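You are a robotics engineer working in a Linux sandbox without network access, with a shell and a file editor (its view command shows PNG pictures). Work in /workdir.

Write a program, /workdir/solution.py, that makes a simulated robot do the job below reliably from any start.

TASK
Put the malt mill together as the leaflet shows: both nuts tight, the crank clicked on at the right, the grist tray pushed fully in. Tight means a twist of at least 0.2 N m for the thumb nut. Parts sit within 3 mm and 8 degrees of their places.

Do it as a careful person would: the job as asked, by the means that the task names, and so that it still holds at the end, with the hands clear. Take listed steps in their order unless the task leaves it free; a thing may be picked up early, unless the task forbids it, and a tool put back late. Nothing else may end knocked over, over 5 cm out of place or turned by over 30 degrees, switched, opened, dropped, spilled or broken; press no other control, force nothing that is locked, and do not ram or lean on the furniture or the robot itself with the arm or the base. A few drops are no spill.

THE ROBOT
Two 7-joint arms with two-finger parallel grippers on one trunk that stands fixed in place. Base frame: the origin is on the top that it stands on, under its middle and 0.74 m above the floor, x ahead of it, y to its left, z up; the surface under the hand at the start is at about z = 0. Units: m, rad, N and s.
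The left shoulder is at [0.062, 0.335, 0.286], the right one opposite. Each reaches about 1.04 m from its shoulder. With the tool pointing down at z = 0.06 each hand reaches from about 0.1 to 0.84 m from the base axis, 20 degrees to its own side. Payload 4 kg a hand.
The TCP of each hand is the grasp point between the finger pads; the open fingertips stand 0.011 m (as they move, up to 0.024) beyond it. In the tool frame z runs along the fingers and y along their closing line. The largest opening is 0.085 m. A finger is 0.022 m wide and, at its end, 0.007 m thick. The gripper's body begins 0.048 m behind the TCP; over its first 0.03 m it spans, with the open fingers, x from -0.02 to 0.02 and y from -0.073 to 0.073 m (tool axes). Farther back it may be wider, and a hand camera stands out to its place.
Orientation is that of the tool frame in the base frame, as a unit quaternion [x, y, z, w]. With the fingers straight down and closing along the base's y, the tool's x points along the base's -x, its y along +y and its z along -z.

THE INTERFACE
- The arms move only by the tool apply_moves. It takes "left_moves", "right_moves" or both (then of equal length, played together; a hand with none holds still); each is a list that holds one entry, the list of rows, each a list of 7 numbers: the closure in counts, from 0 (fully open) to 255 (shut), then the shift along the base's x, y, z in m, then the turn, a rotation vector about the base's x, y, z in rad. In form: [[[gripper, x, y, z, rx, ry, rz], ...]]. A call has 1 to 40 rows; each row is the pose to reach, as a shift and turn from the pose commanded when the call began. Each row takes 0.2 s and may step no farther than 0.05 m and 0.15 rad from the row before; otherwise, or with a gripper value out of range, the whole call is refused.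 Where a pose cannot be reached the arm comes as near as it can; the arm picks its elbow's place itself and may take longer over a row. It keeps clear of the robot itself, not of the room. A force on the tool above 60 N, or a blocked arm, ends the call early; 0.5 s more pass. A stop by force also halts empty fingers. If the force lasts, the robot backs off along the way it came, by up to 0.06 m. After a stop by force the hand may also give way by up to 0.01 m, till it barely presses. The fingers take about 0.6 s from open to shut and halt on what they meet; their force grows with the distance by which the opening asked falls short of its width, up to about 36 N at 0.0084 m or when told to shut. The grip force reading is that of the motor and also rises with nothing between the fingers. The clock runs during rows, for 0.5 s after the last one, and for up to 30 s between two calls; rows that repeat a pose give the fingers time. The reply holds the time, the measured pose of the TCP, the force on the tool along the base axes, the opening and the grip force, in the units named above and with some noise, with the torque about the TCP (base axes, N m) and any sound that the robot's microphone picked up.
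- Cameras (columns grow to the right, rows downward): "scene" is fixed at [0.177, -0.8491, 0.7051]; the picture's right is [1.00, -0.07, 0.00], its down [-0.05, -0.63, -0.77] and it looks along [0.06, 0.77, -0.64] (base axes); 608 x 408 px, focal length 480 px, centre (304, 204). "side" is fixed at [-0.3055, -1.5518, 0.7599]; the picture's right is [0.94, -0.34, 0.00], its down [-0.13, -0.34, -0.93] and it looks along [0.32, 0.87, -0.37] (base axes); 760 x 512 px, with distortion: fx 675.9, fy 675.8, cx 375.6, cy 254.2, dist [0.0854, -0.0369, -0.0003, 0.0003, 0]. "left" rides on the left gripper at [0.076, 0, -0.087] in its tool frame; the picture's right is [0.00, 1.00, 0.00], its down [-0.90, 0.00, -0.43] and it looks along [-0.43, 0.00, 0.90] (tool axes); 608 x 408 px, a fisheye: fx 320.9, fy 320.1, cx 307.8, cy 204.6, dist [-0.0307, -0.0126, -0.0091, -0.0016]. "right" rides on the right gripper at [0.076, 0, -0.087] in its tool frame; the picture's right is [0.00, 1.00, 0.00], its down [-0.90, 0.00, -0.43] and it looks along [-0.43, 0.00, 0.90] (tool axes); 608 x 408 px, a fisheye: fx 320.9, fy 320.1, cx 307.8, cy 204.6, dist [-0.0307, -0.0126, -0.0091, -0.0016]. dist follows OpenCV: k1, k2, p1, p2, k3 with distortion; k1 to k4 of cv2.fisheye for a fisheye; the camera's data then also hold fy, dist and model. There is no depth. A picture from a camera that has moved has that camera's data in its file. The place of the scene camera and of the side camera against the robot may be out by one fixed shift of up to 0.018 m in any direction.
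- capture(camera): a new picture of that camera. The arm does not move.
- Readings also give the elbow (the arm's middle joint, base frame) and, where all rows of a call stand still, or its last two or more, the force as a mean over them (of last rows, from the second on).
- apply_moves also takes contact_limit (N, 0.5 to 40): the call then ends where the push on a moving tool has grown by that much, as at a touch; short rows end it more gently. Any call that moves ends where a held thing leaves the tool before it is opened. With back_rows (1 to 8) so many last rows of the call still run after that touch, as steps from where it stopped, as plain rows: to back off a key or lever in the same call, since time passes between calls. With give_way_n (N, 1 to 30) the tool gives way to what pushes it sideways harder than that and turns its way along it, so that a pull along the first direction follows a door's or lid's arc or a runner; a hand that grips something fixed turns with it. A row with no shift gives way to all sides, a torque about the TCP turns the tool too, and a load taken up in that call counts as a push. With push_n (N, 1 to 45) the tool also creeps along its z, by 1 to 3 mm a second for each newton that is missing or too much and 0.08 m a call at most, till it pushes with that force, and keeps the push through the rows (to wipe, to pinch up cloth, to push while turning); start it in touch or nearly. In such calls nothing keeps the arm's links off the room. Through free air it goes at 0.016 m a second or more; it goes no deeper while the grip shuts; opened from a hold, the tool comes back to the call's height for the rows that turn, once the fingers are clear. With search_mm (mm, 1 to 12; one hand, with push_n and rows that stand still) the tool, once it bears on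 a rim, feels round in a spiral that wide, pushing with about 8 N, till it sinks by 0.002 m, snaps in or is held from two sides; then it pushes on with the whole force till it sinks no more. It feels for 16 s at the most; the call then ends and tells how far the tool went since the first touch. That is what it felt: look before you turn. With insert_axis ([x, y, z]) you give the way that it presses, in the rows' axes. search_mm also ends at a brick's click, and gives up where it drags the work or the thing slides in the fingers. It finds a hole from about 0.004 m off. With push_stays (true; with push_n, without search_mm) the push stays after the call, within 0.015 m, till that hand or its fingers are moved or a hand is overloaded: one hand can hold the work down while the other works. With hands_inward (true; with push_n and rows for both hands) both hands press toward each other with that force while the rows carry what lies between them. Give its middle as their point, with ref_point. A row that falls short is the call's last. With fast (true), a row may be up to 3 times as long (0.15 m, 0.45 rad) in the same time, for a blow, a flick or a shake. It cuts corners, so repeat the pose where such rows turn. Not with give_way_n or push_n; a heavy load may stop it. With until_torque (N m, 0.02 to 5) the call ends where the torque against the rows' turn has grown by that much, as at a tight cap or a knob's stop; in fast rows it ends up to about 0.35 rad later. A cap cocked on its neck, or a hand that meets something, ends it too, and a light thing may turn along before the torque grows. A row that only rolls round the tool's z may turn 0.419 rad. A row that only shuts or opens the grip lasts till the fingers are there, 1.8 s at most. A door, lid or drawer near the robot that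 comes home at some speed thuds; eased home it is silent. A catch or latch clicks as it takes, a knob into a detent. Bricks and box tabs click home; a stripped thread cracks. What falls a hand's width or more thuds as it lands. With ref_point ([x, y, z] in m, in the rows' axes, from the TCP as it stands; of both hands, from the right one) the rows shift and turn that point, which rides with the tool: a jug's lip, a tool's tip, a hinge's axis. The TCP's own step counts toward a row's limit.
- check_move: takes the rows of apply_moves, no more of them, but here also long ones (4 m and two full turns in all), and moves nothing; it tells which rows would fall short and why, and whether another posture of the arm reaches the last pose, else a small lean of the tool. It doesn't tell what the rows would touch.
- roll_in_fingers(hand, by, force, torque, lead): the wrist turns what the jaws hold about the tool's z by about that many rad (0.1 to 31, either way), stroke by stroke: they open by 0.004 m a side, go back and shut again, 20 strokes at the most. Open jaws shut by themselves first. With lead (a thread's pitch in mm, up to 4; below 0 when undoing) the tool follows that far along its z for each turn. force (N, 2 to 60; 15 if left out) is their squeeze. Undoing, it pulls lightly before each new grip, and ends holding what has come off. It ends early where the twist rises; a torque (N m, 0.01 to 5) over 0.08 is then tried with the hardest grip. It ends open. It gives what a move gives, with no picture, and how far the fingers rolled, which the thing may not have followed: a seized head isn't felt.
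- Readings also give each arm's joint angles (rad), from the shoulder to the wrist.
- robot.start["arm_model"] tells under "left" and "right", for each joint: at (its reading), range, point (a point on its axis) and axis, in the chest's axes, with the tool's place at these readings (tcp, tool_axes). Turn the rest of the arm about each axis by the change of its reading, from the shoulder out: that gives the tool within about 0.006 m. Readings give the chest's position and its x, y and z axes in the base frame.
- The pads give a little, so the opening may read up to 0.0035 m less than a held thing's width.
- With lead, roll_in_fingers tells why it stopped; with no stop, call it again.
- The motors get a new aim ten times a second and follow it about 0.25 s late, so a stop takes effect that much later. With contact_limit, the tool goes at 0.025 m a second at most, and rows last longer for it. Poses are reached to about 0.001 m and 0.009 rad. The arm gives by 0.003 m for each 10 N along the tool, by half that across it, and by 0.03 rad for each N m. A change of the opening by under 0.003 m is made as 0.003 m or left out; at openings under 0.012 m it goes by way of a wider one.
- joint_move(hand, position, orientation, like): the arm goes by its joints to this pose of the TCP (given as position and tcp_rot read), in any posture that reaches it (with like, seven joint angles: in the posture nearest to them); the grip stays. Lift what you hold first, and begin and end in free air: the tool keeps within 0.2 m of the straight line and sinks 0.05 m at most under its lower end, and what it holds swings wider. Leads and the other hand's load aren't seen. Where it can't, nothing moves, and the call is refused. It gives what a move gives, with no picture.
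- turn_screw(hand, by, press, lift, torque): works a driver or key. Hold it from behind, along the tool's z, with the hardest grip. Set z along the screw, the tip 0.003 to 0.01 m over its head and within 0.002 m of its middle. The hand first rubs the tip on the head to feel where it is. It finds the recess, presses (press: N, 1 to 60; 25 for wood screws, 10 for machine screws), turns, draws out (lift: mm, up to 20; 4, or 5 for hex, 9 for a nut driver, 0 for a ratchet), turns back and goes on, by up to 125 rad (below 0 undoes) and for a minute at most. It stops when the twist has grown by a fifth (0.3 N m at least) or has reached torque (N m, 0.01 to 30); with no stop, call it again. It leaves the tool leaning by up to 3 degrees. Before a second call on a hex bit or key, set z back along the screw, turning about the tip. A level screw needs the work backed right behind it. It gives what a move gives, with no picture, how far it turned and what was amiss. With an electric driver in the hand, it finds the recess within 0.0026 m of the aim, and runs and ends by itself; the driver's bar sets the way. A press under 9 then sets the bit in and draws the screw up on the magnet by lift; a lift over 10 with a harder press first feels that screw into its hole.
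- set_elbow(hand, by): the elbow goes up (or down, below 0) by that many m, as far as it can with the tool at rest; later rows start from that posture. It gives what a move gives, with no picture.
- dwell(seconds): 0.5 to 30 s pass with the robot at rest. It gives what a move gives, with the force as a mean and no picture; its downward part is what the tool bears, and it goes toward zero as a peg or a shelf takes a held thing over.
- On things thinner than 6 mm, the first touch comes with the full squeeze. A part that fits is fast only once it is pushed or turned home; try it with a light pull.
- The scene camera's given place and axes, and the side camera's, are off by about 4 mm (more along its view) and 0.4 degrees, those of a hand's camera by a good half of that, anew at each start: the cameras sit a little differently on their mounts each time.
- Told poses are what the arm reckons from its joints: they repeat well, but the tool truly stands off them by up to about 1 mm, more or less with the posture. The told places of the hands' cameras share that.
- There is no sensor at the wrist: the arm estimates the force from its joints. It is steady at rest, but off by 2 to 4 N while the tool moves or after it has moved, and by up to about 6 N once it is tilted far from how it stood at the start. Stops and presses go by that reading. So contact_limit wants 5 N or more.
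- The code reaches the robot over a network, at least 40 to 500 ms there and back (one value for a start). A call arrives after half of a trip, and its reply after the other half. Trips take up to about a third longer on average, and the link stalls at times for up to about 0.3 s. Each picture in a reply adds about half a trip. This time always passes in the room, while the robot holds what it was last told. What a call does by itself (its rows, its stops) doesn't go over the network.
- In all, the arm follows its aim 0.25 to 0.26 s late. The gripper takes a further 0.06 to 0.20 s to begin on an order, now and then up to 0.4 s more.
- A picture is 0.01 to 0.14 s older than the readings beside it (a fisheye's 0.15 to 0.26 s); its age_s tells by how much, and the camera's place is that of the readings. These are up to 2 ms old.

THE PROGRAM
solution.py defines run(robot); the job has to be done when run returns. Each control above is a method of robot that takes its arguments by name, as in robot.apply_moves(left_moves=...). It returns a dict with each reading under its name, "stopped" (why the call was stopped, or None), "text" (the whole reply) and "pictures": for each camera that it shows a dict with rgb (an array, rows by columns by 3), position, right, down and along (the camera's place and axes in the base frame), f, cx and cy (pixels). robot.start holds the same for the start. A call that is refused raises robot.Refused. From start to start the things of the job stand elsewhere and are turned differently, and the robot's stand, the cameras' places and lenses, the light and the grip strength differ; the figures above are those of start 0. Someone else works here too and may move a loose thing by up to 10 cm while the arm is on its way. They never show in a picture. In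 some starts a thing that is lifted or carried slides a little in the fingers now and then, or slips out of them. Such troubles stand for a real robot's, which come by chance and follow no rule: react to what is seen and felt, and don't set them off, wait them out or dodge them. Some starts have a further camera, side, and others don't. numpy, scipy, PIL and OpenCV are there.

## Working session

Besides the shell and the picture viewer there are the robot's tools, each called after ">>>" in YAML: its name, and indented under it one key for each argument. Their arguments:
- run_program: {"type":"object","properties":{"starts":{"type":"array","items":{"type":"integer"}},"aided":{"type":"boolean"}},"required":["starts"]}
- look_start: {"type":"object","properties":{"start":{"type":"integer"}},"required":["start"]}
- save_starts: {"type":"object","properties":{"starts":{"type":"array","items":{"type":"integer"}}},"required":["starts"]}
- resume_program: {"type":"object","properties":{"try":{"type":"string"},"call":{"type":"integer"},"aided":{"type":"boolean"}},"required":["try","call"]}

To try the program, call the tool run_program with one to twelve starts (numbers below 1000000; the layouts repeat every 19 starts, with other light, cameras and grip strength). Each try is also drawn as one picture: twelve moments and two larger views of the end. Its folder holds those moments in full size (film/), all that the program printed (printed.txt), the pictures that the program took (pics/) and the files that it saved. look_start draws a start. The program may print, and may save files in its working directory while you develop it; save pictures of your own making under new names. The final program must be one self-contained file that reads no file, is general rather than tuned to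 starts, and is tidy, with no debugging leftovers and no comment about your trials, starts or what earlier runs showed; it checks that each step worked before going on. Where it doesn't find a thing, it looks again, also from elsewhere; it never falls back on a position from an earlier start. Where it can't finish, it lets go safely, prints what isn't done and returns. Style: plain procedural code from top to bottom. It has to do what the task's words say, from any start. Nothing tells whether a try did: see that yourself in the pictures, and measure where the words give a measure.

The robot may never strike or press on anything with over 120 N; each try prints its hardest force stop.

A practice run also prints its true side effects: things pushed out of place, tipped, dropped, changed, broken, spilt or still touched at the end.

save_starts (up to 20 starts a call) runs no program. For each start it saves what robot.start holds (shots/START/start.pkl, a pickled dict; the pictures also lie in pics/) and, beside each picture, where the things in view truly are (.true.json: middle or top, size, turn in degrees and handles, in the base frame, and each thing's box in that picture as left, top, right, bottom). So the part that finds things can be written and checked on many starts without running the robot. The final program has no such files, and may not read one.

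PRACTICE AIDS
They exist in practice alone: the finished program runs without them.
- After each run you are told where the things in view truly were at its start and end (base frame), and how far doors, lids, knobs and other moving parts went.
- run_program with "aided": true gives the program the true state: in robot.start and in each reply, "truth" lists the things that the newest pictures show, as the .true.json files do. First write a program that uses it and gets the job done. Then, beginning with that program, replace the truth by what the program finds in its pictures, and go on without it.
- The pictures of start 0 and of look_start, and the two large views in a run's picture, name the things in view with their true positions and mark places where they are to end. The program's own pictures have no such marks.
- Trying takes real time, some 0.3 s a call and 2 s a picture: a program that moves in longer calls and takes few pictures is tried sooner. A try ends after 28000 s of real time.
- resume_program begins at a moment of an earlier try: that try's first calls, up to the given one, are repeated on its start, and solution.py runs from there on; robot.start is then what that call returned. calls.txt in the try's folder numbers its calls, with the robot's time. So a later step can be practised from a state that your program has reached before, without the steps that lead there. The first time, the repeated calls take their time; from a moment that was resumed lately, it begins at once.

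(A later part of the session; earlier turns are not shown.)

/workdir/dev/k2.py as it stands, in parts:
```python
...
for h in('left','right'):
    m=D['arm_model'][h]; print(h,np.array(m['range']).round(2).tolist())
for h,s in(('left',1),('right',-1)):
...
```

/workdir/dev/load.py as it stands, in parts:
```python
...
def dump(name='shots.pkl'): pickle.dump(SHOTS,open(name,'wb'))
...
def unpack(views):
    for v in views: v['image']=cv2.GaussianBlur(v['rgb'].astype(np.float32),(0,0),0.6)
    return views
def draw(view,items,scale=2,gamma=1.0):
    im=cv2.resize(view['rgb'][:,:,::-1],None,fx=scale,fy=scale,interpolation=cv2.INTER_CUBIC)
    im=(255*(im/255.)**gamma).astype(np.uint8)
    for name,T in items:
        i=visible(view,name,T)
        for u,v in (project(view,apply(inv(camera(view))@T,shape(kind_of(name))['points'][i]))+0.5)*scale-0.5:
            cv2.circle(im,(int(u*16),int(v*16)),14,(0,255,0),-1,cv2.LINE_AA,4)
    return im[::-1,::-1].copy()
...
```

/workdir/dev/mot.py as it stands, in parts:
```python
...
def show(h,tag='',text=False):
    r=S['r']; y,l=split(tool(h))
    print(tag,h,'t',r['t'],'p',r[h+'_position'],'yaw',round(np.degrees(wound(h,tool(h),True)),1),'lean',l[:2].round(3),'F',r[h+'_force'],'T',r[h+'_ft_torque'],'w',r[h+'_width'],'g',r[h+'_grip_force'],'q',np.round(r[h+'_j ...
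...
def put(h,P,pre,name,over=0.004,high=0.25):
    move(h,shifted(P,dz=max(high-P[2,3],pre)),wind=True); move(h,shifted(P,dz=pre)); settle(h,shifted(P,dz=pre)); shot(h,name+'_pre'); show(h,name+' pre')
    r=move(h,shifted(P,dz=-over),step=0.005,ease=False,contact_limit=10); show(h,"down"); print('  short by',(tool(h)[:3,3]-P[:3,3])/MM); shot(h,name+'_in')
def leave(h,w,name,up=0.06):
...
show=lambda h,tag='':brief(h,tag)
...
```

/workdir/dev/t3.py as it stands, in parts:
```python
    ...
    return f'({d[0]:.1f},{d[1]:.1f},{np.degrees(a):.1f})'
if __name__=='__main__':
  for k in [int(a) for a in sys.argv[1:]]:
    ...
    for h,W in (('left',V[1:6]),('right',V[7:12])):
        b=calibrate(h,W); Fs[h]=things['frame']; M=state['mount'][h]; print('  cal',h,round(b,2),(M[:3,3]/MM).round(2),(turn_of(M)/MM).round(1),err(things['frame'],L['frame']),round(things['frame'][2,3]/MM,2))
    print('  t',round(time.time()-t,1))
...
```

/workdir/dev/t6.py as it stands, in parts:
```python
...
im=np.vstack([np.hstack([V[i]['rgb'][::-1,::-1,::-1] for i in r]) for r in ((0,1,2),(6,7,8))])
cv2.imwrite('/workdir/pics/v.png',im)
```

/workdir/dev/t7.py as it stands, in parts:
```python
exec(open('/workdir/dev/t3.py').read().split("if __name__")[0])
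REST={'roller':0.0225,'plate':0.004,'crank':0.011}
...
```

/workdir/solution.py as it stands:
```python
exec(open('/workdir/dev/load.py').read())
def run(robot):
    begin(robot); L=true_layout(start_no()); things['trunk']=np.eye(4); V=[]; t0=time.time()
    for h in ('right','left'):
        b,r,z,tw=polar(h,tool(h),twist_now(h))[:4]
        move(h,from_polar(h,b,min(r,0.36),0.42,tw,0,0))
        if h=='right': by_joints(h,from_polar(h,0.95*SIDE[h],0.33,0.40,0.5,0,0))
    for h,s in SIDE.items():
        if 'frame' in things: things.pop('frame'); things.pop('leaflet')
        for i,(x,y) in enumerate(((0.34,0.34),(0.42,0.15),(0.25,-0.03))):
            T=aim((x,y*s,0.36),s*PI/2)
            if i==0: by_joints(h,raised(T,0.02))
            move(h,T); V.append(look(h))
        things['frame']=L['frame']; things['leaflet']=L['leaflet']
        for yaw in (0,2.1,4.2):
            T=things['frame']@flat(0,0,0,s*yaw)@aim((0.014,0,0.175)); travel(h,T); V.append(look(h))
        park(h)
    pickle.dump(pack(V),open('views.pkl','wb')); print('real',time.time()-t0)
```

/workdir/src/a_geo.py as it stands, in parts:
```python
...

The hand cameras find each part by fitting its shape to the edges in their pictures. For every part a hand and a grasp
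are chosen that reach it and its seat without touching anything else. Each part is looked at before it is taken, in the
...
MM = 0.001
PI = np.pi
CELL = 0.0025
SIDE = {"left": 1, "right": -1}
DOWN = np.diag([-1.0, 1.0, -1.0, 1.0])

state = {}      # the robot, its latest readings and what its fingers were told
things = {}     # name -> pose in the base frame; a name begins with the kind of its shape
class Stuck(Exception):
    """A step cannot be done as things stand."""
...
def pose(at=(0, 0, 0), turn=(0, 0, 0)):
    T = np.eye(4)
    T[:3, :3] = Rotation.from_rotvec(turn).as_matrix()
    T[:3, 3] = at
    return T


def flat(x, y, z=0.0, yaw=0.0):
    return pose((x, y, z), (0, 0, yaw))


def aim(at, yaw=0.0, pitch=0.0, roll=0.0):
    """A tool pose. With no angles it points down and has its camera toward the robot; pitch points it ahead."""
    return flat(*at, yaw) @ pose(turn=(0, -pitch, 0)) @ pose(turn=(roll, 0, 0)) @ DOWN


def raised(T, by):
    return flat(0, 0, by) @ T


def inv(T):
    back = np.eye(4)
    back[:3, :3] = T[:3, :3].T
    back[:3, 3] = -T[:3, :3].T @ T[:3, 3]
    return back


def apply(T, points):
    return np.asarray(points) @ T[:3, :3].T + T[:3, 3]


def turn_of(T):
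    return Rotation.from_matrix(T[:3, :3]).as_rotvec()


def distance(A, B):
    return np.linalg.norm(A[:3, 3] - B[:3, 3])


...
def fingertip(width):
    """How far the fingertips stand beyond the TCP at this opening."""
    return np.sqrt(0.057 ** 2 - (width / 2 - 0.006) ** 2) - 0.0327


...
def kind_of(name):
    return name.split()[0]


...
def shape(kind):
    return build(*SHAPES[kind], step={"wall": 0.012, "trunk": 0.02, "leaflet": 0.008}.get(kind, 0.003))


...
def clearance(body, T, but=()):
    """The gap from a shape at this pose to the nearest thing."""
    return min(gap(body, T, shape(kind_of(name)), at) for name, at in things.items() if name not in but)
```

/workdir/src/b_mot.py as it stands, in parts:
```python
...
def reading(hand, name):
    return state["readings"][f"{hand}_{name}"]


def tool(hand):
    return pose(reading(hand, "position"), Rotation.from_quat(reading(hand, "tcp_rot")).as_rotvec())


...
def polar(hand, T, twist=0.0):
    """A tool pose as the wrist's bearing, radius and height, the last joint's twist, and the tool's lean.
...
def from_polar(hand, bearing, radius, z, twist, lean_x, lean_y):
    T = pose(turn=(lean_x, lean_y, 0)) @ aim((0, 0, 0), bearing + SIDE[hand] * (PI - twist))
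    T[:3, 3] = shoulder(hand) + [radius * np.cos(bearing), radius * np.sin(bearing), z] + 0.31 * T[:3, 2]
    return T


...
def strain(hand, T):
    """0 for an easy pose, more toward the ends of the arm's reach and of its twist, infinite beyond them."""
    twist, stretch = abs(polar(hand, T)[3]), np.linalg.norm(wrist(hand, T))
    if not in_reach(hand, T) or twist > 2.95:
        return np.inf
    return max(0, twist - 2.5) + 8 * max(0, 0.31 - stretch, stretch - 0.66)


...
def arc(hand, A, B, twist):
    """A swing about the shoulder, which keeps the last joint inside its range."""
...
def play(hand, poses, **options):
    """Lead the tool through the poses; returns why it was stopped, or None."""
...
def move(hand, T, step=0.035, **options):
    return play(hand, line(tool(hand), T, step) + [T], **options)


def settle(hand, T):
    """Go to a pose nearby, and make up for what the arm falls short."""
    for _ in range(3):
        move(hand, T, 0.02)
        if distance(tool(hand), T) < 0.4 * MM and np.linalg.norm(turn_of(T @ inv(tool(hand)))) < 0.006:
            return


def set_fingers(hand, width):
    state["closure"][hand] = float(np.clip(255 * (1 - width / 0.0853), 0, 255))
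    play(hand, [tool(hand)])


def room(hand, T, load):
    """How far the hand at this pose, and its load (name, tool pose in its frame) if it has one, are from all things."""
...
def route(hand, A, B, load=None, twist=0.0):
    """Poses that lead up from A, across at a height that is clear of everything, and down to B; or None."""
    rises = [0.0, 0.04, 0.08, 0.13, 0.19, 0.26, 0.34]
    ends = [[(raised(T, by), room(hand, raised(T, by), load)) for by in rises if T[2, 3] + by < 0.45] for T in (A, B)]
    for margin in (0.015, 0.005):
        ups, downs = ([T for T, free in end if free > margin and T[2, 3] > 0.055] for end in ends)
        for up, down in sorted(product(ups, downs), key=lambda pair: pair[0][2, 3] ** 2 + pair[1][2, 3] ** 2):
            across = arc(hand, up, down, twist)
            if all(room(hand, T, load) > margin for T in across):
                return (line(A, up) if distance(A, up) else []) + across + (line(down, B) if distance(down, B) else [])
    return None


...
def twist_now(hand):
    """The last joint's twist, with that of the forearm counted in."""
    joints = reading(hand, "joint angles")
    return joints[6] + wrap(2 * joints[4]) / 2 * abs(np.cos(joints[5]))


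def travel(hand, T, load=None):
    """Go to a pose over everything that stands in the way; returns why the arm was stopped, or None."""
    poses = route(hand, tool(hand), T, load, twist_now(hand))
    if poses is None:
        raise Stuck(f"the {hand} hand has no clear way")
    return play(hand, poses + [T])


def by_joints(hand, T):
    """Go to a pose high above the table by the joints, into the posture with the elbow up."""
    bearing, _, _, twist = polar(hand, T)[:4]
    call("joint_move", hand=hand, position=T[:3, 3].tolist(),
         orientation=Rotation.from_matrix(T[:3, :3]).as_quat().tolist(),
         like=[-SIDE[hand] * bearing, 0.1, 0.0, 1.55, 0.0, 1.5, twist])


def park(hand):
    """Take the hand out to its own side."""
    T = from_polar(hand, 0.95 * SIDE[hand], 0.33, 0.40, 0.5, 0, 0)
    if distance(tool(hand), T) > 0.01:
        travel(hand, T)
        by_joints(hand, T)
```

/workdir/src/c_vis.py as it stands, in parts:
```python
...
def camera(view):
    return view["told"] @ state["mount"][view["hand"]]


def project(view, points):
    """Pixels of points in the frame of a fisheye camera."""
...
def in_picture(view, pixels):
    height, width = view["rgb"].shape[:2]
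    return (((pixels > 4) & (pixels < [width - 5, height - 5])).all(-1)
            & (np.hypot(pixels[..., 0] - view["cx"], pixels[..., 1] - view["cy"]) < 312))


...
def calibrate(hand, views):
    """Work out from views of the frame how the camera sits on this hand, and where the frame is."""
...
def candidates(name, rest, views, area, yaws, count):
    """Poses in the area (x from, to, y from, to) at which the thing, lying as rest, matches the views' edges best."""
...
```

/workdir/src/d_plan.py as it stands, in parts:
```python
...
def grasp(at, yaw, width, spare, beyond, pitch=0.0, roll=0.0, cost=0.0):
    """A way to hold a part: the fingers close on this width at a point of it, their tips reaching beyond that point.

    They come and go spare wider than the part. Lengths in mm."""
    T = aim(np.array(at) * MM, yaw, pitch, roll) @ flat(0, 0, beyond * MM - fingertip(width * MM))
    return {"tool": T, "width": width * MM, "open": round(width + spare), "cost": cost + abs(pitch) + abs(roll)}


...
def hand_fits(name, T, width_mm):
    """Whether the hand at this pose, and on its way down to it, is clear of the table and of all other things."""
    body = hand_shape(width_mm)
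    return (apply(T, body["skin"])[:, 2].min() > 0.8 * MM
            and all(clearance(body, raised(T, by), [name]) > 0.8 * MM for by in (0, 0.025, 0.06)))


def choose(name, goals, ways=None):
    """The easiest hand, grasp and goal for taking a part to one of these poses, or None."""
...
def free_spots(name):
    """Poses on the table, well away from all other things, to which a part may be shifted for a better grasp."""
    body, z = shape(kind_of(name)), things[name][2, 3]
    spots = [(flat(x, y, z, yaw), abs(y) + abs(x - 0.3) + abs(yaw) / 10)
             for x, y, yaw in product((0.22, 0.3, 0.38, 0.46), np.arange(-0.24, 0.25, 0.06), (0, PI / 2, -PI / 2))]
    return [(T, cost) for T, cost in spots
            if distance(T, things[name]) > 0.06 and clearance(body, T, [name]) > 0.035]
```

View /workdir/pics/leaf0.png

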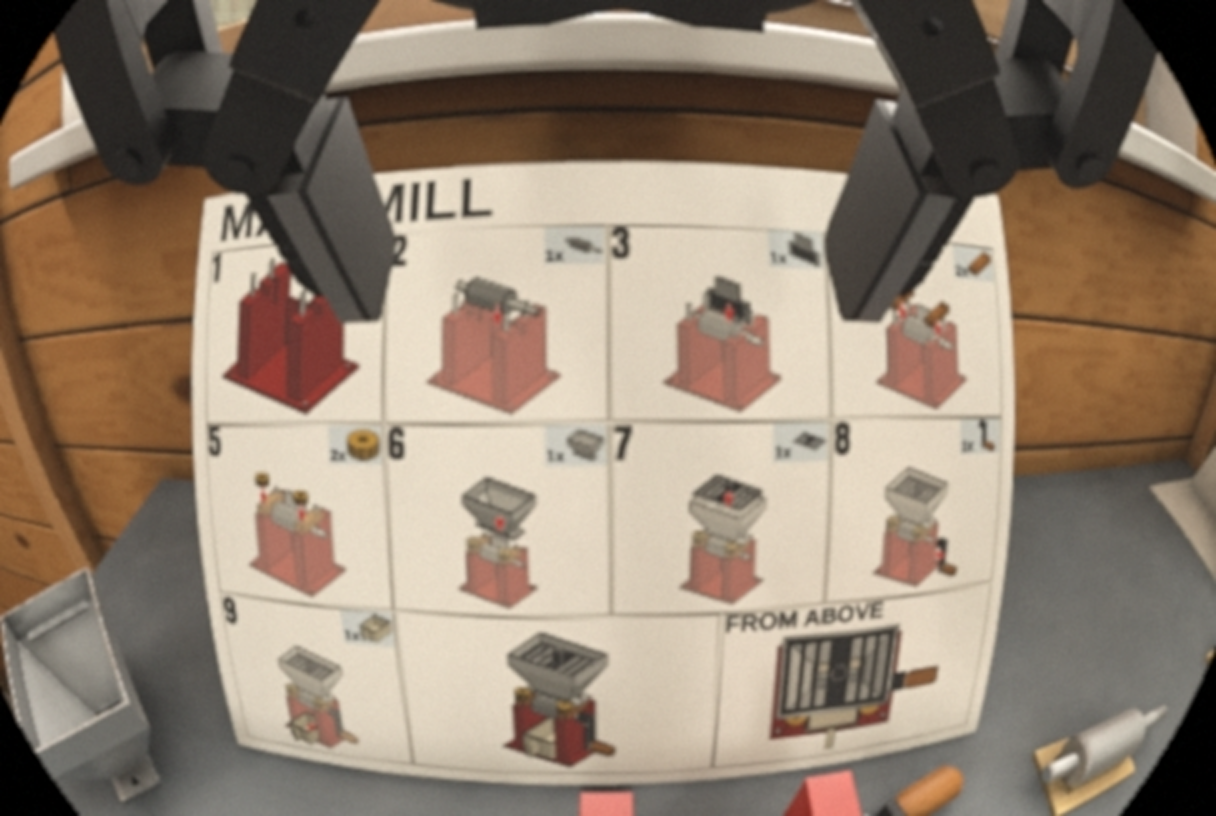

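```bash
cd /workdir && cat > src/e_find.py <<'EOF'


# ---------------------------------------------------------------- finding things

LYING = [4 * MM, 4 * MM, 0, 0, 0, 0.08]
PERIOD = {"nut": 0.1, "cap": PI, "hopper": PI, "guard": PI, "plate": PI}


def rests(kind):
    """The ways in which a part lies on the table or on its stand."""
    return [flat(0, 0, {"roller": 22.5, "plate": 4, "crank": 11}.get(kind, 0) * MM)]


def is_brass(name, views, T):
    """Whether the top of a thing at this pose looks yellow."""
    top = apply(T, shape(kind_of(name))["points"])
    top = top[top[:, 2] > top[:, 2].max() - 3 * MM]
    colours = []
    for view in views:
        pixels = project(view, apply(inv(camera(view)), 0.7 * top + 0.3 * top.mean(0))).round().astype(int)
        colours += [view["rgb"][v, u] / 1.0 for u, v in pixels[in_picture(view, pixels)]]
    return np.mean([red > 1.25 * blue + 10 for red, _, blue in colours] or 0) > 0.4


def find(name, views, area):
    """Note where a part lies in this area; returns whether the views show it there."""
    kind, best = kind_of(name), (0.14, None)
    things.pop(name, None)
    for rest in rests(kind):
        for T, score in candidates(name, rest, views, area, np.arange(0, PERIOD.get(kind, 2 * PI), 0.1), 6):
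            T, backing = fit(name, views, T, LYING)
            if (score * backing > best[0] and clearance(shape(kind), T, ("cradle", "rack", "trunk")) > -2 * MM
                    and (kind not in ("cap", "nut") or is_brass(name, views, T))):
                best = score * backing, T
    if best[1] is not None:
        things[name] = best[1]
    return name in things


def table():
    """The part of the table that holds the mill's parts."""
    return 0.04, 0.64, things["frame"][1, 3] - 0.45, things["frame"][1, 3] + 0.45


def overview(hand, shift=0.0):
    """Pictures from high over a hand's half of the table."""
    use(hand)
    set_fingers(hand, OPEN)
    poses = [aim((x - shift, (y - shift) * SIDE[hand], 0.36), SIDE[hand] * PI / 2)
             for x, y in ((0.34, 0.34), (0.42, 0.15), (0.25, -0.03))]
    by_joints(hand, raised(poses[0], 0.02))
    views = []
    for T in poses:
        move(hand, T)
        views.append(look(hand))
    return views


def find_mill(views):
    """Note where the frame and the leaflet behind it stand; returns whether the views show the frame."""
    fits = [fit("frame", views, T, LYING)
            for T, _ in candidates("frame", np.eye(4), views, (0.2, 0.5, -0.25, 0.25), (-0.1, 0, 0.1), 3)]
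    T, backing = max(fits, key=lambda found: found[1])
    if backing < 0.3:
        return False
    things["frame"] = things["wall"] = T
    x, y = T[:2, 3]
    fits = [fit("leaflet", views, T, [0.02, 0.02, 0, 0, 0, 0.05], 14) for T, _ in candidates(
        "leaflet", np.eye(4), views, (x + 0.07, x + 0.18, y - 0.15, y + 0.15), np.linspace(-0.2, 0.2, 21), 12)]
    things["leaflet"] = max(fits, key=lambda found: found[1])[0]
    return True


def survey():
    """Find the mill and its parts, and learn how each hand's camera sits."""
    for hand in SIDE:
        bearing, radius, _, twist = polar(hand, tool(hand), twist_now(hand))[:4]
        move(hand, from_polar(hand, bearing, min(radius, 0.36), 0.42, twist, 0, 0))
    for shift in (0.0, 0.04, -0.04):
        high = {hand: overview(hand, shift) for hand in SIDE}
        views = high["left"] + high["right"]
        if find_mill(views):
            break
    else:
        raise Stuck("the mill's frame was not found")
    for hand in ("right", "left"):
        use(hand)
        close = []
        for yaw in (0, 2.1, 4.2):
            travel(hand, things["frame"] @ flat(0, 0, 0, SIDE[hand] * yaw) @ aim((0.014, 0, 0.175)))
            close.append(look(hand))
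        calibrate(hand, high[hand][1:] + close)
    for name in ("hopper", "tray", "guard", "roller", "crank", "cap 1", "cap 2", "nut 1", "nut 2", "plate"):
        find(name, views, table())
    for name, stand in (("roller", "cradle"), ("plate", "rack")):
        if name in things:
            things[stand] = raised(things[name], -things[name][2, 3])


def find_again(name):
    """Look for a part from above its last place, then over the whole table."""
    if name in things:
        x, y = things.pop(name)[:2, 3]
        hand = "left" if y > 0 else "right"
        use(hand)
        set_fingers(hand, OPEN)
        views = []
        for dx, dy in ((-0.05, 0.07), (0.03, 0.0), (-0.05, -0.07)):
            T = aim((np.clip(x + dx, 0.22, 0.42), np.clip(y + dy, -0.36, 0.36), 0.28), SIDE[hand] * PI / 2)
            if strain(hand, T) < np.inf and room(hand, T, None) > 0.02:
                travel(hand, T)
                views.append(look(hand))
        if views and find(name, views, (x - 0.14, x + 0.14, y - 0.14, y + 0.14)):
            return
    for shift in (0.0, 0.04, -0.04):
        if find(name, [view for hand in SIDE for view in overview(hand, shift)], table()):
            return
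    raise Stuck("it was not found")
EOF
cat > src/f_job.py <<'EOF'


# ---------------------------------------------------------------- taking and putting

IN_HAND = [2 * MM, 0.4 * MM, 1.5 * MM, 0.015, 0.05, 0.015]
SEATED = [2 * MM, 2 * MM, 1.5 * MM, 0.03, 0.03, 0.03]


def touch(hand, T, limit=10):
    """Go slowly to a pose, as far as nothing is in the way; returns how far the tool stays short of it."""
    move(hand, T, 0.005, contact_limit=limit)
    return distance(tool(hand), T)


def check_hold(hand):
    """Make sure that the fingers still hold their load."""
    load = state["load"]
    things[load["name"]] = tool(hand) @ inv(load["tool"])
    if reading(hand, "width") < 0.5 * load["width"]:
        state["load"] = None
        raise Stuck("it slipped out of the fingers")


def take(name, goals):
    """Pick a part up in a way that serves for one of the goals; returns the hand and that goal."""
    plan = choose(name, goals)
    if plan is None:
        shift(name, goals)
        plan = choose(name, goals)
    if plan is None:
        raise Stuck("no grasp serves for its seat")
    pick(name, *plan[:2])
    return plan[0], plan[2]


def pick(name, hand, way):
    use(hand)
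    set_fingers(hand, OPEN)
    travel(hand, raised(things[name] @ way["tool"], 0.09))
    spread = LYING[:5] + [0.001] if kind_of(name) == "nut" else LYING
    T, backing = fit(name, [look(hand)], things[name], spread, 12)
    if backing < 0.3:
        raise Stuck("it is not where it was")
    things[name], grip = T, T @ way["tool"]
    set_fingers(hand, way["open"] * MM)
    move(hand, raised(grip, 0.04))
    if touch(hand, grip) > 3 * MM:
        raise Stuck("the fingers met something on their way down")
    set_fingers(hand, 0)
    if not 0.5 * way["width"] < reading(hand, "width") > way["width"] - 4 * MM or reading(hand, "width") > way["width"] + 3 * MM:
        raise Stuck("the fingers did not close on it as they should")
    held = inv(T) @ tool(hand)
    state["load"] = {**way, "name": name, "tool": way["tool"] @ pose((inv(way["tool"]) @ held)[:3, 3] * [1, 0, 1])}
    move(hand, raised(tool(hand), 0.03), 0.015)
    check_hold(hand)


def bring(hand, goal, off):
    """Carry the load to a place so many mm off its goal, and line it up by sight; returns the tool's pose at the goal."""
    load, frame = state["load"], things["frame"]
    before = frame @ flat(*np.array(off) * MM) @ inv(frame)
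    travel(hand, before @ goal @ load["tool"])
    for _ in range(3):
        check_hold(hand)
        name, view = load["name"], look(hand)
        T, backing = fit(name, [view], things[name], IN_HAND, 14, view["tool"])
        if backing > 0.25:
            things[name], load["tool"] = T, inv(T) @ view["tool"]
        seen, backing = fit("frame", [view], frame, [1.2 * MM, 1.2 * MM, 0.5 * MM, 0, 0, 0.004], 6)
        end = (seen @ inv(frame) if backing > 0.25 else np.eye(4)) @ goal @ load["tool"]
        near = distance(tool(hand), before @ end) < 2 * MM
        settle(hand, before @ end)
        if near:
            break
    return end


def release(hand, away=(0, 0, 0.07)):
    """Open the fingers as far as there is room, and draw them back."""
    load, T = state["load"], tool(hand)
    things[load["name"]], state["load"] = T @ inv(load["tool"]), None
    least = round(load["width"] / MM) + 4
    set_fingers(hand, MM * next((width for width in range(load["open"], least, -2) if hand_fits(load["name"], T, width)), least))
    move(hand, flat(*away) @ T, 0.02)


def set_down(hand, spot):
    T = spot @ state["load"]["tool"]
    travel(hand, raised(T, 0.02))
    check_hold(hand)
    touch(hand, raised(T, -0.004))
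    release(hand)


def shift(name, goals):
    """Set a part down where it can be taken for its seat."""
    plan = choose(name, free_spots(name))
    if plan is None:
        raise Stuck("no hand can take it")
    pick(name, *plan[:2])
    set_down(plan[0], plan[2])


def check_seat(hand, name, goal):
    """Look at a part that was let go, and make sure that it sits on its seat."""
    set_fingers(hand, OPEN)
    view = look(hand)
    things[name], backing = fit(name, [view], goal, SEATED, 8)
    frame, _ = fit("frame", [view], things["frame"], [1.2 * MM, 1.2 * MM, 0.5 * MM, 0, 0, 0.004], 6)
    error = inv(frame @ inv(things["frame"]) @ goal) @ things[name]
    if backing < 0.2 or np.linalg.norm(error[:3, 3]) > 3 * MM or np.linalg.norm(turn_of(error)) > 0.1:
        raise Stuck("it does not sit on its seat")
    things[name] = goal


# ---------------------------------------------------------------- the steps of the leaflet

# kind -> (its seats in the frame in mm, its turns there, the height in mm from which it is lowered)
SEATS = {"roller": ([(0, 0, 91.5)], [0], 40), "plate": ([(21, 0, 68)], [0, PI], 45),
         "cap": ([(0, 40, 98), (0, -40, 98)], [0, PI], 42),
         "nut": ([(-21, 40, 116), (-21, -40, 116)], np.arange(8) * PI / 4, 24),
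         "hopper": ([(21, 0, 110)], [0, PI], 28), "guard": ([(21, 0, 174)], [0, PI], 34)}


def lower_in(name):
    """Lower a part onto a free seat of its kind."""
    places, yaws, height = SEATS[kind_of(name)]
    twins = [T for other, T in things.items() if other != name and kind_of(other) == kind_of(name)]
    goals = [things["frame"] @ flat(*np.array(at) * MM, yaw) for at, yaw in product(places, yaws)]
    hand, goal = take(name, [(T, 0) for T in goals if all(distance(T, twin) > 0.015 for twin in twins)])
    for _ in range(3):
        end = bring(hand, goal, (0, 0, height))
        if touch(hand, raised(end, -0.004)) < 6.5 * MM:
            break
        move(hand, raised(tool(hand), height * MM), 0.02)
    else:
        raise Stuck("it does not go onto its seat")
    release(hand)
    check_seat(hand, name, goal)


def tighten(name):
    """Screw a nut that sits on its stud down till it is tight."""
    hand, (x, y, z) = state["busy"], things[name][:3, 3]
    T = aim((x, y, z + 3 * MM + fingertip(0.025)))
    T = from_polar(hand, *polar(hand, T)[:3], -2.2 * SIDE[hand], 0, 0)
    travel(hand, raised(T, 0.06))
    seen, backing = fit(name, [look(hand)], things[name], [1.5 * MM, 1.5 * MM, 0, 0, 0, 0], 8)
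    T[:2, 3] = seen[:2, 3]
    set_fingers(hand, 0.04)
    touch(hand, T)
    rolled = 0
    for _ in range(14):
        reply = call("roll_in_fingers", hand=hand, by=4.4, force=15, torque=0.35, lead=1.0)
        state["closure"][hand] = closure_for(0.04)
        rolled += reply["fingers rolled"]
        if reply["stopped"]:
            break
        start = raised(T, -min(rolled / (2 * PI), 6) * MM)
        play(hand, arc(hand, tool(hand), start, twist_now(hand)) + [start])
    move(hand, raised(tool(hand), 0.07), 0.02)
    check_seat(hand, name, raised(things[name], -6 * MM))


def click_on(name):
    """Push the crank onto the roller's shaft till it clicks."""
    hub = things["frame"] @ flat(0, -0.0556, 0.0915)
    hand, goal = take(name, [(hub @ pose(turn=(0, angle, 0)), abs(angle) / 2) for angle in (0, 0.2, -0.2)])
    end = bring(hand, goal, (0, -32, 0))
    if touch(hand, flat(0, 0.004) @ end) > 6.5 * MM:
        raise Stuck("it does not go onto the shaft")
    for limit in (20, 26, 32):
        state["readings"].pop("heard", None)
        touch(hand, flat(0, 0.024) @ tool(hand), limit)
        if "heard" in state["readings"]:
            break
    else:
        raise Stuck("it does not click")
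    release(hand, (0, -0.05, 0.01))
    things[name] = hub @ flat(0, 0.001) @ pose(turn=(0, PI / 2, 0))


def let_hang(name):
    """Bring the crank's handle straight under the shaft by closing the fingers round it."""
    hand = "right"
    use(hand)
    T = things["frame"] @ flat(-0.06, -0.0545, 0.0315) @ grasp((60, -45, 0), PI / 2, 21.4, 30, 5, 0.55)["tool"]
    set_fingers(hand, 0.06)
    travel(hand, flat(0, -0.05, 0.02) @ T)
    look(hand)
    touch(hand, T)
    set_fingers(hand, 0.021)
    set_fingers(hand, 0.06)
    move(hand, flat(0, -0.05, 0.02) @ T, 0.02)
    look(hand)


def slide_in(name):
    """Set the tray into the frame's opening."""
    hand, goal = take(name, [(things["frame"] @ flat(-0.027, 0, 0.004), 0)])
    end = bring(hand, goal, (-72, 0, 6))
    if touch(hand, raised(end, 0.006)) > 3 * MM:
        raise Stuck("it does not go into the opening")
    touch(hand, raised(end, -0.003))
    release(hand, (-0.03, 0, 0.04))


def push_home(name):
    """Push the tray in with shut fingers till it stops."""
    hand = state["busy"]
    T = things["frame"] @ aim((-0.0795, 0, 0.016), 0, 0.2) @ flat(0, 0, -fingertip(0))
    set_fingers(hand, 0)
    travel(hand, flat(-0.045, 0) @ T)
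    short = touch(hand, flat(0.008, 0) @ T)
    move(hand, flat(-0.04, 0, 0.04) @ T, 0.02)
    if not 5 * MM < short < 10 * MM:
        raise Stuck("it did not stop where it should")
    things[name] = things["frame"] @ flat(0.001, 0, 0.004)
    set_fingers(hand, OPEN)
    look(hand)


STEPS = [(lower_in, "roller"), (lower_in, "plate"), (lower_in, "cap 1"), (lower_in, "cap 2"),
         (lower_in, "nut 1"), (tighten, "nut 1"), (lower_in, "nut 2"), (tighten, "nut 2"),
         (lower_in, "hopper"), (lower_in, "guard"), (click_on, "crank"), (let_hang, "crank"),
         (slide_in, "tray"), (push_home, "tray")]


def recover(name):
    """After a step has gone wrong: free the hand, and see where the part is now."""
    hand = state["busy"]
    if state["load"]:
        move(hand, raised(tool(hand), 0.03), 0.02)
        spots = sorted(free_spots(name), key=lambda spot: spot[1] + strain(hand, spot[0] @ state["load"]["tool"]))
        set_down(hand, spots[0][0])
    else:
        set_fingers(hand, min(OPEN, reading(hand, "width") + 0.01))
        move(hand, raised(tool(hand), 0.05), 0.02)
    find_again(name)


def persist(step, name):
    if name not in things:
        find_again(name)
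    for _ in range(4):
        try:
            return step(name)
        except Stuck as trouble:
            print(f"{name}: {trouble}")
            recover(name)
    raise Stuck("it went wrong too often")


def run(robot):
    things.clear()
    things["trunk"] = np.eye(4)
    state.update(robot=robot, readings=dict(robot.start), busy=None, load=None, mount={hand: np.eye(4) for hand in SIDE},
                 closure={hand: closure_for(robot.start[f"{hand}_width"]) for hand in SIDE})
    steps = list(STEPS)
    try:
        survey()
        while steps:
            persist(*steps[0])
            steps.pop(0)
        print("The mill is put together.")
    except (Stuck, robot.Refused) as trouble:
        print(f"Not done ({trouble}):", ", ".join(dict.fromkeys(name for _, name in steps)))
    for hand in SIDE:
        park(hand)
EOF
python3 - <<'EOF'
import re
p='/workdir/src/b_mot.py'; s=open(p).read()
s=s.replace('''def set_fingers(hand, width):
    state["closure"][hand] = float(np.clip(255 * (1 - width / 0.0853), 0, 255))
    play(hand, [tool(hand)])
''','''def closure_for(width):
    return float(np.clip(255 * (1 - width / OPEN), 0, 255))


def set_fingers(hand, width):
    if closure_for(width) != state["closure"][hand]:
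        state["closure"][hand] = closure_for(width)
        play(hand, [tool(hand)])
''')
s=s.replace('''def travel(hand, T, load=None):
    """Go to a pose over everything that stands in the way; returns why the arm was stopped, or None."""
    poses = route(hand, tool(hand), T, load, twist_now(hand))
    if poses is None:
        raise Stuck(f"the {hand} hand has no clear way")
    return play(hand, poses + [T])
''','''def travel(hand, T):
    """Go to a pose over everything that stands in the way."""
    load = state["load"] and (state["load"]["name"], state["load"]["tool"])
    poses = route(hand, tool(hand), T, load, twist_now(hand))
    if poses is None:
        raise Stuck(f"the {hand} hand has no clear way")
    stopped = play(hand, poses + [T])
    if load:
        check_hold(hand)
    if stopped:
        raise Stuck(f"the {hand} hand was stopped on its way ({stopped})")
''')
s=s.replace('''    rises = [0.0,''','''    lowest = 0.11 + (A[2, 3] - apply(A @ inv(load[1]), shape(kind_of(load[0]))["skin"])[:, 2].min() if load else 0.02)
    rises = [0.0,''').replace("T[2, 3] > 0.055]","T[2, 3] > lowest]")
s+='''

def use(hand):
    """Make room for this hand to work."""
    if state["busy"] != hand:
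        park("left" if hand == "right" else "right")
        state["busy"] = hand
'''
open(p,'w').write(s)
p='/workdir/src/a_geo.py'; s=open(p).read()
s=s.replace('CELL = 0.0025\n','CELL = 0.0025\nOPEN = 0.0853\n'); open(p,'w').write(s)
EOF
cat > dev/hook.py <<'EOF'
# development wrapper: logs calls, fits and truth into log.txt, and keeps the views
exec(open('/workdir/dev/load.py').read())
import traceback,builtins,copy,os
LOG=open('log.txt','w'); VIEWS=[]; SNAP={}; NCALL=[0]
def log(*a): builtins.print(*a,file=LOG,flush=True)
def print(*a): log('PRINT',*a); builtins.print(*[str(x)[:150] for x in a])
def mm(v): return '('+','.join(f'{x/MM:.1f}' for x in v)+')'
def dg(v): return '('+','.join(f'{np.degrees(x):.1f}' for x in v)+')'
_call=call
def call(control,**a):
    r=_call(control,**a); NCALL[0]+=1
    h=a.get('hand') or ('left' if 'left_moves' in a else 'right')
    if r['stopped'] or 'heard' in r or control=='roll_in_fingers' or 'contact_limit' in a or 'push_n' in a:
        ex={k:v for k,v in r.items() if not k.startswith(('left','right','chest','text','truth','pictures','stop','arm_model')) and k!='t'}
        log(f"    {control} t{r['t']} {h[0]} p{mm(r[h+'_position'])} F{r[h+'_force']} w{r[h+'_width']/MM:.1f} q{np.round(r[h+'_joint angles'],1)}",ex,(r['stopped'] or '')[:110])
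    return r
_look=look
def look(hand):
    v=_look(hand); v['id']=len(VIEWS); v['t']=state['readings']['t']; v['fits']=[]; VIEWS.append(v); v['things']=dict(things); v['mount']=dict(state['mount'])
    return v
_fit=fit; QUIET=[0]
def fit(name,views,T,spread,slack=0,axes=None):
    U,b=_fit(name,views,T,spread,slack,axes)
    if not QUIET[0]:
        A=pose(T[:3,3]) if axes is None else axes
        d=A[:3,:3].T@(U[:3,3]-T[:3,3]); r=A[:3,:3].T@turn_of(U@inv(T))
        log(f"    fit {name} v{[v['id'] for v in views]} b{b:.2f} d{mm(d)} r{dg(r)} at{mm(U[:3,3])}")
        for v in views: v['fits'].append((name,T,U,b))
    return U,b
def _quiet(f):
    def g(*a,**k):
        QUIET[0]+=1
        try: r=f(*a,**k)
        finally: QUIET[0]-=1
        if f.__name__=='find': log('  find',a[0],r and (mm(things[a[0]][:3,3]),dg(turn_of(things[a[0]]))))
        return r
    return g
find=_quiet(find); find_mill=_quiet(find_mill)
def _trace(f):
    def g(*a,**k):
        log(f"{'' if f.__name__=='persist' else '  '}{f.__name__} t{state['readings']['t']}",*[getattr(x,'__name__',x) for x in a if isinstance(x,str) or callable(x)],*[f"cost {x['cost']:.1f} w{x['width']/MM:.0f}" for x in a if isinstance(x,dict)])
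        if f.__name__=='persist': SNAP[state['readings']['t']]=(a[0].__name__,a[1],dict(things),copy.deepcopy({k:v for k,v in state.items() if k not in('robot','readings')}))
        try: r=f(*a,**k)
        except Exception as e:
            if f.__name__=='persist' or not isinstance(e,Stuck): log('EXC',repr(e),'' if isinstance(e,Stuck) else traceback.format_exc()[-700:])
            raise
        if f.__name__=='calibrate': log('    ',round(r,2),mm(things['frame'][:3,3]),mm(state['mount'][a[0]][:3,3]))
        if f.__name__=='pick': log('    width',reading(a[1],'width'))
        if f.__name__=='persist' and 'truth' in state['robot'].start:
            tr=state['robot'].capture(camera='scene').get('truth',[]); log('  TRUTH',[(t['centre'],t['yaw'],t['tilt']) for t in tr if kind_of(a[1]) in t['name']])
        return r
    return g
for _n in ('persist','pick','bring','release','set_down','shift','check_seat','recover','find_again','calibrate'): globals()[_n]=_trace(globals()[_n])
_run=run
def run(robot):
    t0=time.time()
    try: _run(robot)
    finally:
        log('END t',state['readings']['t'],'real',round(time.time()-t0),state['readings'].get('stops so far'))
        for v in VIEWS: v.pop('image',None); v['rgb']=cv2.imencode('.png',v['rgb'])[1]
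        pickle.dump((VIEWS,SNAP),open('views.pkl','wb'))
EOF
echo "exec(open('/workdir/dev/hook.py').read())" > solution.py; cd /tmp && python3 -c "exec(open('/workdir/dev/hook.py').read())"; df -h /workdir | tail -1; du -sh /workdir/runs
```

```text
/dev/vda        252G  2.0G   80G   3% /
410M	/workdir/runs
```

>>> run_program:
  starts: [10,1,4]
  aided: true

```text
start 10: the program ran to its end; ended at 258 s after 146 calls; force stops 0; side effects: none; picture: runs/015_start10/film.png
truly, at the start (base frame, m): fluted roller middle [0.396, -0.341, 0.023], turned 180.0 degrees; crush plate middle [0.215, -0.21, 0.032], turned -90.0 degrees; bearing cap middle [0.234, 0.322, 0.006], turned -8.0 degrees; bearing cap middle [0.284, -0.031, 0.006], turned 163.0 degrees; hopper middle [0.362, 0.167, 0.042], turned -106.0 degrees; finger guard middle [0.187, 0.09, 0.014], turned -93.0 degrees; grist tray middle [0.525, -0.379, 0.02], turned 172.0 degrees; thumb nut middle [0.403, 0.023, 0.007], turned 149.0 degrees; thumb nut middle [0.207, -0.079, 0.007], turned -155.0 degrees; crank middle [0.286, -0.314, 0.011], turned -39.0 degrees; leaflet middle [0.563, -0.045, 0.133], turned -95.0 degrees; drilled pipe middle [0.342, -0.544, 0.017], turned -90.0 degrees
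truly, at the end (base frame, m): fluted roller middle [0.347, -0.091, 0.092], turned 180.0 degrees; crush plate middle [0.215, -0.21, 0.032], turned -90.0 degrees; bearing cap middle [0.234, 0.322, 0.006], turned -8.0 degrees; bearing cap middle [0.284, -0.031, 0.006], turned 163.0 degrees; hopper middle [0.362, 0.167, 0.042], turned -106.0 degrees; finger guard middle [0.187, 0.09, 0.014], turned -93.0 degrees; grist tray middle [0.525, -0.379, 0.02], turned 172.0 degrees; thumb nut middle [0.403, 0.023, 0.007], turned 149.0 degrees; thumb nut middle [0.207, -0.079, 0.007], turned -155.0 degrees; crank middle [0.286, -0.314, 0.011], turned -39.0 degrees; stop end middle [0.22, -0.595, 0.019], turned -90.0 degrees; stop end middle [0.22, -0.645, 0.019], turned -90.0 degrees; stop end middle [0.22, -0.545, 0.019], turned -90.0 degrees; drilled pipe middle [0.342, -0.594, 0.017], turned -90.0 degrees; drilled pipe middle [0.342, -0.644, 0.017], turned -90.0 degrees; drilled pipe middle [0.342, -0.544, 0.017], turned -90.0 degrees
plate: the fingers did not close on it as they should
plate: the fingers did not close on it as they should
plate: the fingers did not close on it as they should
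plate: it is not where it was
Not done (it went wrong too often): plate, cap 1, cap 2, nut 1, nut 2, hopper, guard, crank, tray

start 1: the program ran to its end; ended at 267 s after 143 calls; force stops 0; side effects: none; picture: runs/015_start1/film.png
truly, at the start (base frame, m): fluted roller middle [0.446, -0.191, 0.023], turned 180.0 degrees; crush plate middle [0.265, -0.06, 0.032], turned -90.0 degrees; bearing cap middle [0.196, -0.03, 0.006], turned 91.0 degrees; bearing cap middle [0.374, 0.226, 0.006], turned -82.0 degrees; hopper middle [0.356, 0.406, 0.042], turned -50.0 degrees; finger guard middle [0.083, 0.179, 0.014], turned 36.0 degrees; grist tray middle [0.375, -0.202, 0.02], turned 5.0 degrees; thumb nut middle [0.311, 0.236, 0.007], turned 88.0 degrees; thumb nut middle [0.266, 0.05, 0.007], turned 137.0 degrees; crank middle [0.243, -0.161, 0.011], turned 9.0 degrees; leaflet middle [0.602, 0.117, 0.133], turned -96.0 degrees
truly, at the end (base frame, m): fluted roller middle [0.397, 0.059, 0.092], turned 180.0 degrees; crush plate middle [0.265, -0.06, 0.032], turned -90.0 degrees; bearing cap middle [0.196, -0.03, 0.006], turned 91.0 degrees; bearing cap middle [0.374, 0.226, 0.006], turned -82.0 degrees; hopper middle [0.356, 0.406, 0.042], turned -50.0 degrees; finger guard middle [0.083, 0.179, 0.014], turned 36.0 degrees; grist tray middle [0.375, -0.202, 0.02], turned 5.0 degrees; thumb nut middle [0.311, 0.236, 0.007], turned 88.0 degrees; thumb nut middle [0.266, 0.05, 0.007], turned 137.0 degrees; crank middle [0.243, -0.161, 0.011], turned 9.0 degrees; stop end middle [0.27, -0.495, 0.019], turned -90.0 degrees; stop end middle [0.27, -0.445, 0.019], turned -90.0 degrees; drilled pipe middle [0.392, -0.494, 0.017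], turned -90.0 degrees; four-way tee middle [0.432, -0.67, 0.022], turned -90.0 degrees; stop end middle [0.27, -0.395, 0.019], turned -90.0 degrees; drilled pipe middle [0.392, -0.444, 0.017], turned -90.0 degrees
roller: it is not where it was
roller: it is not where it was
plate: it is not where it was
plate: the fingers did not close on it as they should
plate: it is not where it was
plate: the fingers did not close on it as they should
Not done (it went wrong too often): plate, cap 1, cap 2, nut 1, nut 2, hopper, guard, crank, tray

start 4: the program ran to its end; ended at 217 s after 121 calls; force stops 0; side effects: none; picture: runs/015_start4/film.png
truly, at the start (base frame, m): fluted roller middle [0.446, -0.191, 0.023], turned 180.0 degrees; crush plate middle [0.265, -0.06, 0.032], turned -90.0 degrees; bearing cap middle [0.558, 0.366, 0.006], turned -8.0 degrees; bearing cap middle [0.36, -0.038, 0.006], turned 75.0 degrees; hopper middle [0.309, 0.163, 0.042], turned -170.0 degrees; finger guard middle [0.186, 0.432, 0.014], turned -76.0 degrees; grist tray middle [0.119, -0.121, 0.02], turned -175.0 degrees; thumb nut middle [0.215, 0.259, 0.007], turned -90.0 degrees; thumb nut middle [0.157, 0.159, 0.007], turned -87.0 degrees; crank middle [0.34, -0.164, 0.011], turned -22.0 degrees; leaflet middle [0.628, -0.009, 0.133], turned -88.0 degrees; drilled pipe middle [0.392, -0.394, 0.017], turned -90.0 degrees
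truly, at the end (base frame, m): fluted roller middle [0.397, 0.059, 0.092], turned 180.0 degrees; crush plate middle [0.265, -0.06, 0.032], turned -90.0 degrees; bearing cap middle [0.558, 0.366, 0.006], turned -8.0 degrees; bearing cap middle [0.36, -0.038, 0.006], turned 75.0 degrees; hopper middle [0.309, 0.163, 0.042], turned -170.0 degrees; finger guard middle [0.186, 0.432, 0.014], turned -76.0 degrees; grist tray middle [0.119, -0.121, 0.02], turned -175.0 degrees; thumb nut middle [0.215, 0.259, 0.007], turned -90.0 degrees; thumb nut middle [0.157, 0.159, 0.007], turned -87.0 degrees; crank middle [0.34, -0.164, 0.011], turned -22.0 degrees; stop end middle [0.27, -0.495, 0.019], turned -90.0 degrees; stop end middle [0.27, -0.445, 0.019], turned -90.0 degrees; drilled pipe middle [0.392, -0.494, 0.017], turned -90.0 degrees; four-way tee middle [0.431, -0.67, 0.022], turned -90.0 degrees; stop end middle [0.27, -0.395, 0.019], turned -90.0 degrees; drilled pipe middle [0.392, -0.444, 0.017], turned -90.0 degrees
plate: it is not where it was
plate: it is not where it was
plate: it is not where it was
plate: it is not where it was
Not done (it went wrong too often): plate, cap 1, cap 2, nut 1, nut 2, hopper, guard, crank, tray
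```

```bash
cd /workdir && cut -c1-200 runs/015_start10/log.txt | head -50; grep 'fit\|PRINT' runs/015_start1/log.txt | cut -c1-150; grep 'fit\|PRINT' runs/015_start4/log.txt | cut -c1-150
cat > dev/show.py <<'EOF'
# usage: show.py run ids...   draws the fits logged for these views
exec(open('/workdir/dev/load.py').read())
import sys
def views_of(run):
    V,S=pickle.load(open(f'/workdir/runs/{run}/views.pkl','rb'))
    for v in V: v['rgb']=cv2.imdecode(v['rgb'],1)
    return unpack(V)
def restore(v): things.clear(); things.update(v['things']); state['mount']=v['mount']
if __name__=='__main__':
    ims=[]
    for a in sys.argv[1:]:
        if '_' in a: V=views_of(a); continue
        v=V[int(a)]; restore(v); im=draw(v,[(n,U) for n,T,U,b in v['fits']],2,0.8)
        cv2.putText(im,a+' '+' '.join(f'{n} {b:.2f}' for n,T,U,b in v['fits']),(120,30),0,0.9,(0,255,255),2); ims.append(im[:,108:-108])
    while len(ims)%2 and len(ims)>1: ims.append(ims[0]*0)
    im=ims[0] if len(ims)==1 else np.vstack([np.hstack(ims[i:i+2]) for i in range(0,len(ims),2)])
    cv2.imwrite('/workdir/pics/v.png',im)
EOF
```

```text
  calibrate t60.1 right
     0.56 (346.2,-79.5,0.0) (-0.0,-0.0,2.6)
  calibrate t86.2 left
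     0.52 (346.2,-80.7,0.0) (-0.6,0.1,-1.5)
  find hopper ('(361.7,166.9,0.0)', '(0.0,0.0,164.3)')
  find tray ('(523.2,-390.6,0.0)', '(-0.0,-0.0,-97.1)')
  find guard ('(186.3,90.5,0.0)', '(0.0,0.0,176.9)')
  find roller ('(394.7,-328.9,22.5)', '(0.0,0.0,-0.8)')
  find crank ('(281.9,-270.2,11.0)', '(0.0,0.0,-39.3)')
  find cap 1 ('(233.6,321.3,0.0)', '(0.0,0.0,81.9)')
  find cap 2 ('(233.6,321.3,0.0)', '(0.0,0.0,81.9)')
  find nut 1 ('(206.0,-78.3,0.0)', '(0.0,0.0,-0.3)')
  find nut 2 ('(206.0,-78.3,0.0)', '(0.0,0.0,-0.4)')
  find plate ('(387.4,-524.4,4.0)', '(0.0,0.0,90.1)')
persist t86.2 lower_in roller
  pick t86.2 roller left cost 0.2 w34
    fit roller v[12] b0.35 d(0.6,-1.8,0.0) r(0.0,0.0,0.5) at(395.3,-330.8,22.5)
    apply_moves t107.8 l p(395.1,-328.0,36.9) F[0.8, 1.9, 0.6] w54.4 q[ 1.   1.2 -0.4  0.7  0.3  1.1  0.4] {} 
    width 0.0337
  bring t111.0 left
    fit roller v[13] b0.48 d(-0.2,0.1,-0.4) r(-0.2,0.3,0.3) at(346.0,-80.1,131.8)
    fit frame v[13] b0.50 d(0.5,0.1,-0.1) r(0.0,0.0,0.1) at(346.8,-80.6,-0.1)
    apply_moves t122.7 l p(346.9,-77.9,106.3) F[-0.3, 0.5, -3.0] w33.7 q[ 0.6  0.6 -0.5  1.8  0.3  0.6  0.4] {} stopped in row 12 (left hand): the force on the tool changed by as much as was asked; th
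  release t122.7 left
  check_seat t126.0 left roller
    fit roller v[14] b0.48 d(0.6,0.1,0.1) r(0.4,-0.1,0.1) at(346.9,-80.6,91.6)
    fit frame v[14] b0.51 d(0.4,-0.1,0.2) r(0.0,0.0,0.0) at(346.6,-80.8,0.2)
  TRUTH [([0.347, -0.091, 0.092], 180.0, 90)]
persist t127.3 lower_in plate
  pick t127.3 plate right cost 0.4 w40
    fit plate v[15] b0.36 d(-1.5,5.5,0.0) r(0.0,0.0,-0.5) at(385.9,-518.8,4.0)
    apply_moves t152.2 r p(385.9,-513.4,67.7) F[1.0, 0.8, 1.1] w58.0 q[-0.2  0.5 -0.   2.2  1.   0.5  0.9] {} 
PRINT plate: the fingers did not close on it as they should
  recover t153.7 plate
  find_again t156.9 plate
  find plate ('(353.7,-584.8,4.0)', '(0.0,0.0,90.2)')
  pick t165.9 plate right cost 0.0 w40
    fit plate v[19] b0.34 d(2.1,-5.4,0.0) r(0.0,0.0,-0.0) at(355.7,-590.2,4.0)
    apply_moves t180.1 r p(356.2,-590.7,68.7) F[-0.4, 0.9, 0.9] w58.5 q[-0.6  0.6  0.2  2.  -0.2  0.6 -0.7] {} 
PRINT plate: the fingers did not close on it as they should
  recover t181.6 plate
  find_again t184.9 plate
  find plate ('(322.9,-606.0,4.0)', '(0.0,0.0,89.9)')
  pick t198.4 plate right cost 0.0 w40
    fit plate v[23] b0.33 d(0.7,2.0,0.0) r(0.0,0.0,0.3) at(323.6,-604.0,4.0)
    apply_moves t212.8 r p(323.8,-604.3,68.0) F[0.1, 0.5, 0.6] w58.0 q[-0.7  0.5  0.2  2.1 -0.2  0.6 -0.6] {} 
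PRINT plate: the fingers did not close on it as they should
  recover t214.4 plate
  find_again t217.4 plate
  find plate ('(379.0,-521.2,4.0)', '(0.0,0.0,89.9)')
    fit roller v[12] b0.28 d(1.9,1.0,0.0) r(0.0,0.0,0.8) at(446.5,-179.8,22.5)
PRINT roller: it is not where it was
    fit roller v[16] b0.29 d(0.4,0.1,0.0) r(0.0,0.0,0.4) at(445.4,-181.1,22.5)
PRINT roller: it is not where it was
    fit roller v[20] b0.32 d(0.4,0.4,0.0) r(0.0,0.0,0.6) at(445.5,-180.8,22.5)
    fit roller v[21] b0.50 d(0.1,0.8,-0.1) r(-0.6,0.1,-0.4) at(396.6,69.4,131.0)
    fit frame v[21] b0.49 d(-0.9,-1.2,0.2) r(0.0,0.0,-0.0) at(396.9,69.1,0.2)
    fit roller v[22] b0.52 d(-0.6,-1.5,-0.9) r(0.6,-0.2,-0.2) at(397.2,68.8,90.6)
    fit frame v[22] b0.53 d(-0.8,-1.4,0.0) r(0.0,0.0,0.1) at(397.1,68.9,0.0)
    fit plate v[23] b0.14 d(0.9,-4.5,0.0) r(0.0,0.0,-0.0) at(395.6,-378.2,4.0)
PRINT plate: it is not where it was
    fit plate v[27] b0.34 d(0.2,-2.5,0.0) r(0.0,0.0,0.1) at(418.3,-391.2,4.0)
PRINT plate: the fingers did not close on it as they should
    fit plate v[31] b0.24 d(1.2,-4.7,0.0) r(0.0,0.0,1.4) at(360.0,-389.5,4.0)
PRINT plate: it is not where it was
    fit plate v[35] b0.36 d(-2.7,-2.4,0.0) r(0.0,0.0,0.2) at(398.1,-391.1,4.0)
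PRINT plate: the fingers did not close on it as they should
PRINT Not done (it went wrong too often): plate, cap 1, cap 2, nut 1, nut 2, hopper, guard, crank, tray
    fit roller v[12] b0.32 d(0.1,-1.3,0.0) r(0.0,0.0,-1.5) at(445.2,-180.6,22.5)
    fit roller v[13] b0.48 d(-0.2,0.2,-0.3) r(-0.2,-0.3,0.1) at(397.0,69.9,131.9)
    fit frame v[13] b0.53 d(0.0,-0.1,0.1) r(0.0,0.0,0.0) at(397.1,69.3,0.1)
    fit roller v[14] b0.45 d(-0.1,0.7,-1.3) r(1.0,-0.2,-0.3) at(397.0,70.1,90.2)
    fit frame v[14] b0.57 d(-0.3,0.2,-0.3) r(0.0,0.0,0.0) at(396.8,69.6,-0.3)
    fit plate v[15] b0.13 d(0.5,-11.1,0.0) r(0.0,0.0,-0.2) at(409.6,-383.2,4.0)
PRINT plate: it is not where it was
    fit plate v[19] b0.14 d(6.3,2.8,0.0) r(0.0,0.0,0.6) at(435.2,-377.5,4.0)
PRINT plate: it is not where it was
    fit plate v[23] b0.30 d(3.5,-3.6,0.0) r(0.0,0.0,0.0) at(407.2,-391.1,4.0)
PRINT plate: it is not where it was
    fit plate v[27] b0.21 d(-3.2,-4.2,0.0) r(0.0,0.0,1.4) at(386.0,-387.6,4.0)
PRINT plate: it is not where it was
PRINT Not done (it went wrong too often): plate, cap 1, cap 2, nut 1, nut 2, hopper, guard, crank, tray
```

```bash
cd /workdir && python3 dev/show.py 015_start1 12 21 22 015_start10 12
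```

```text
(no output)
```

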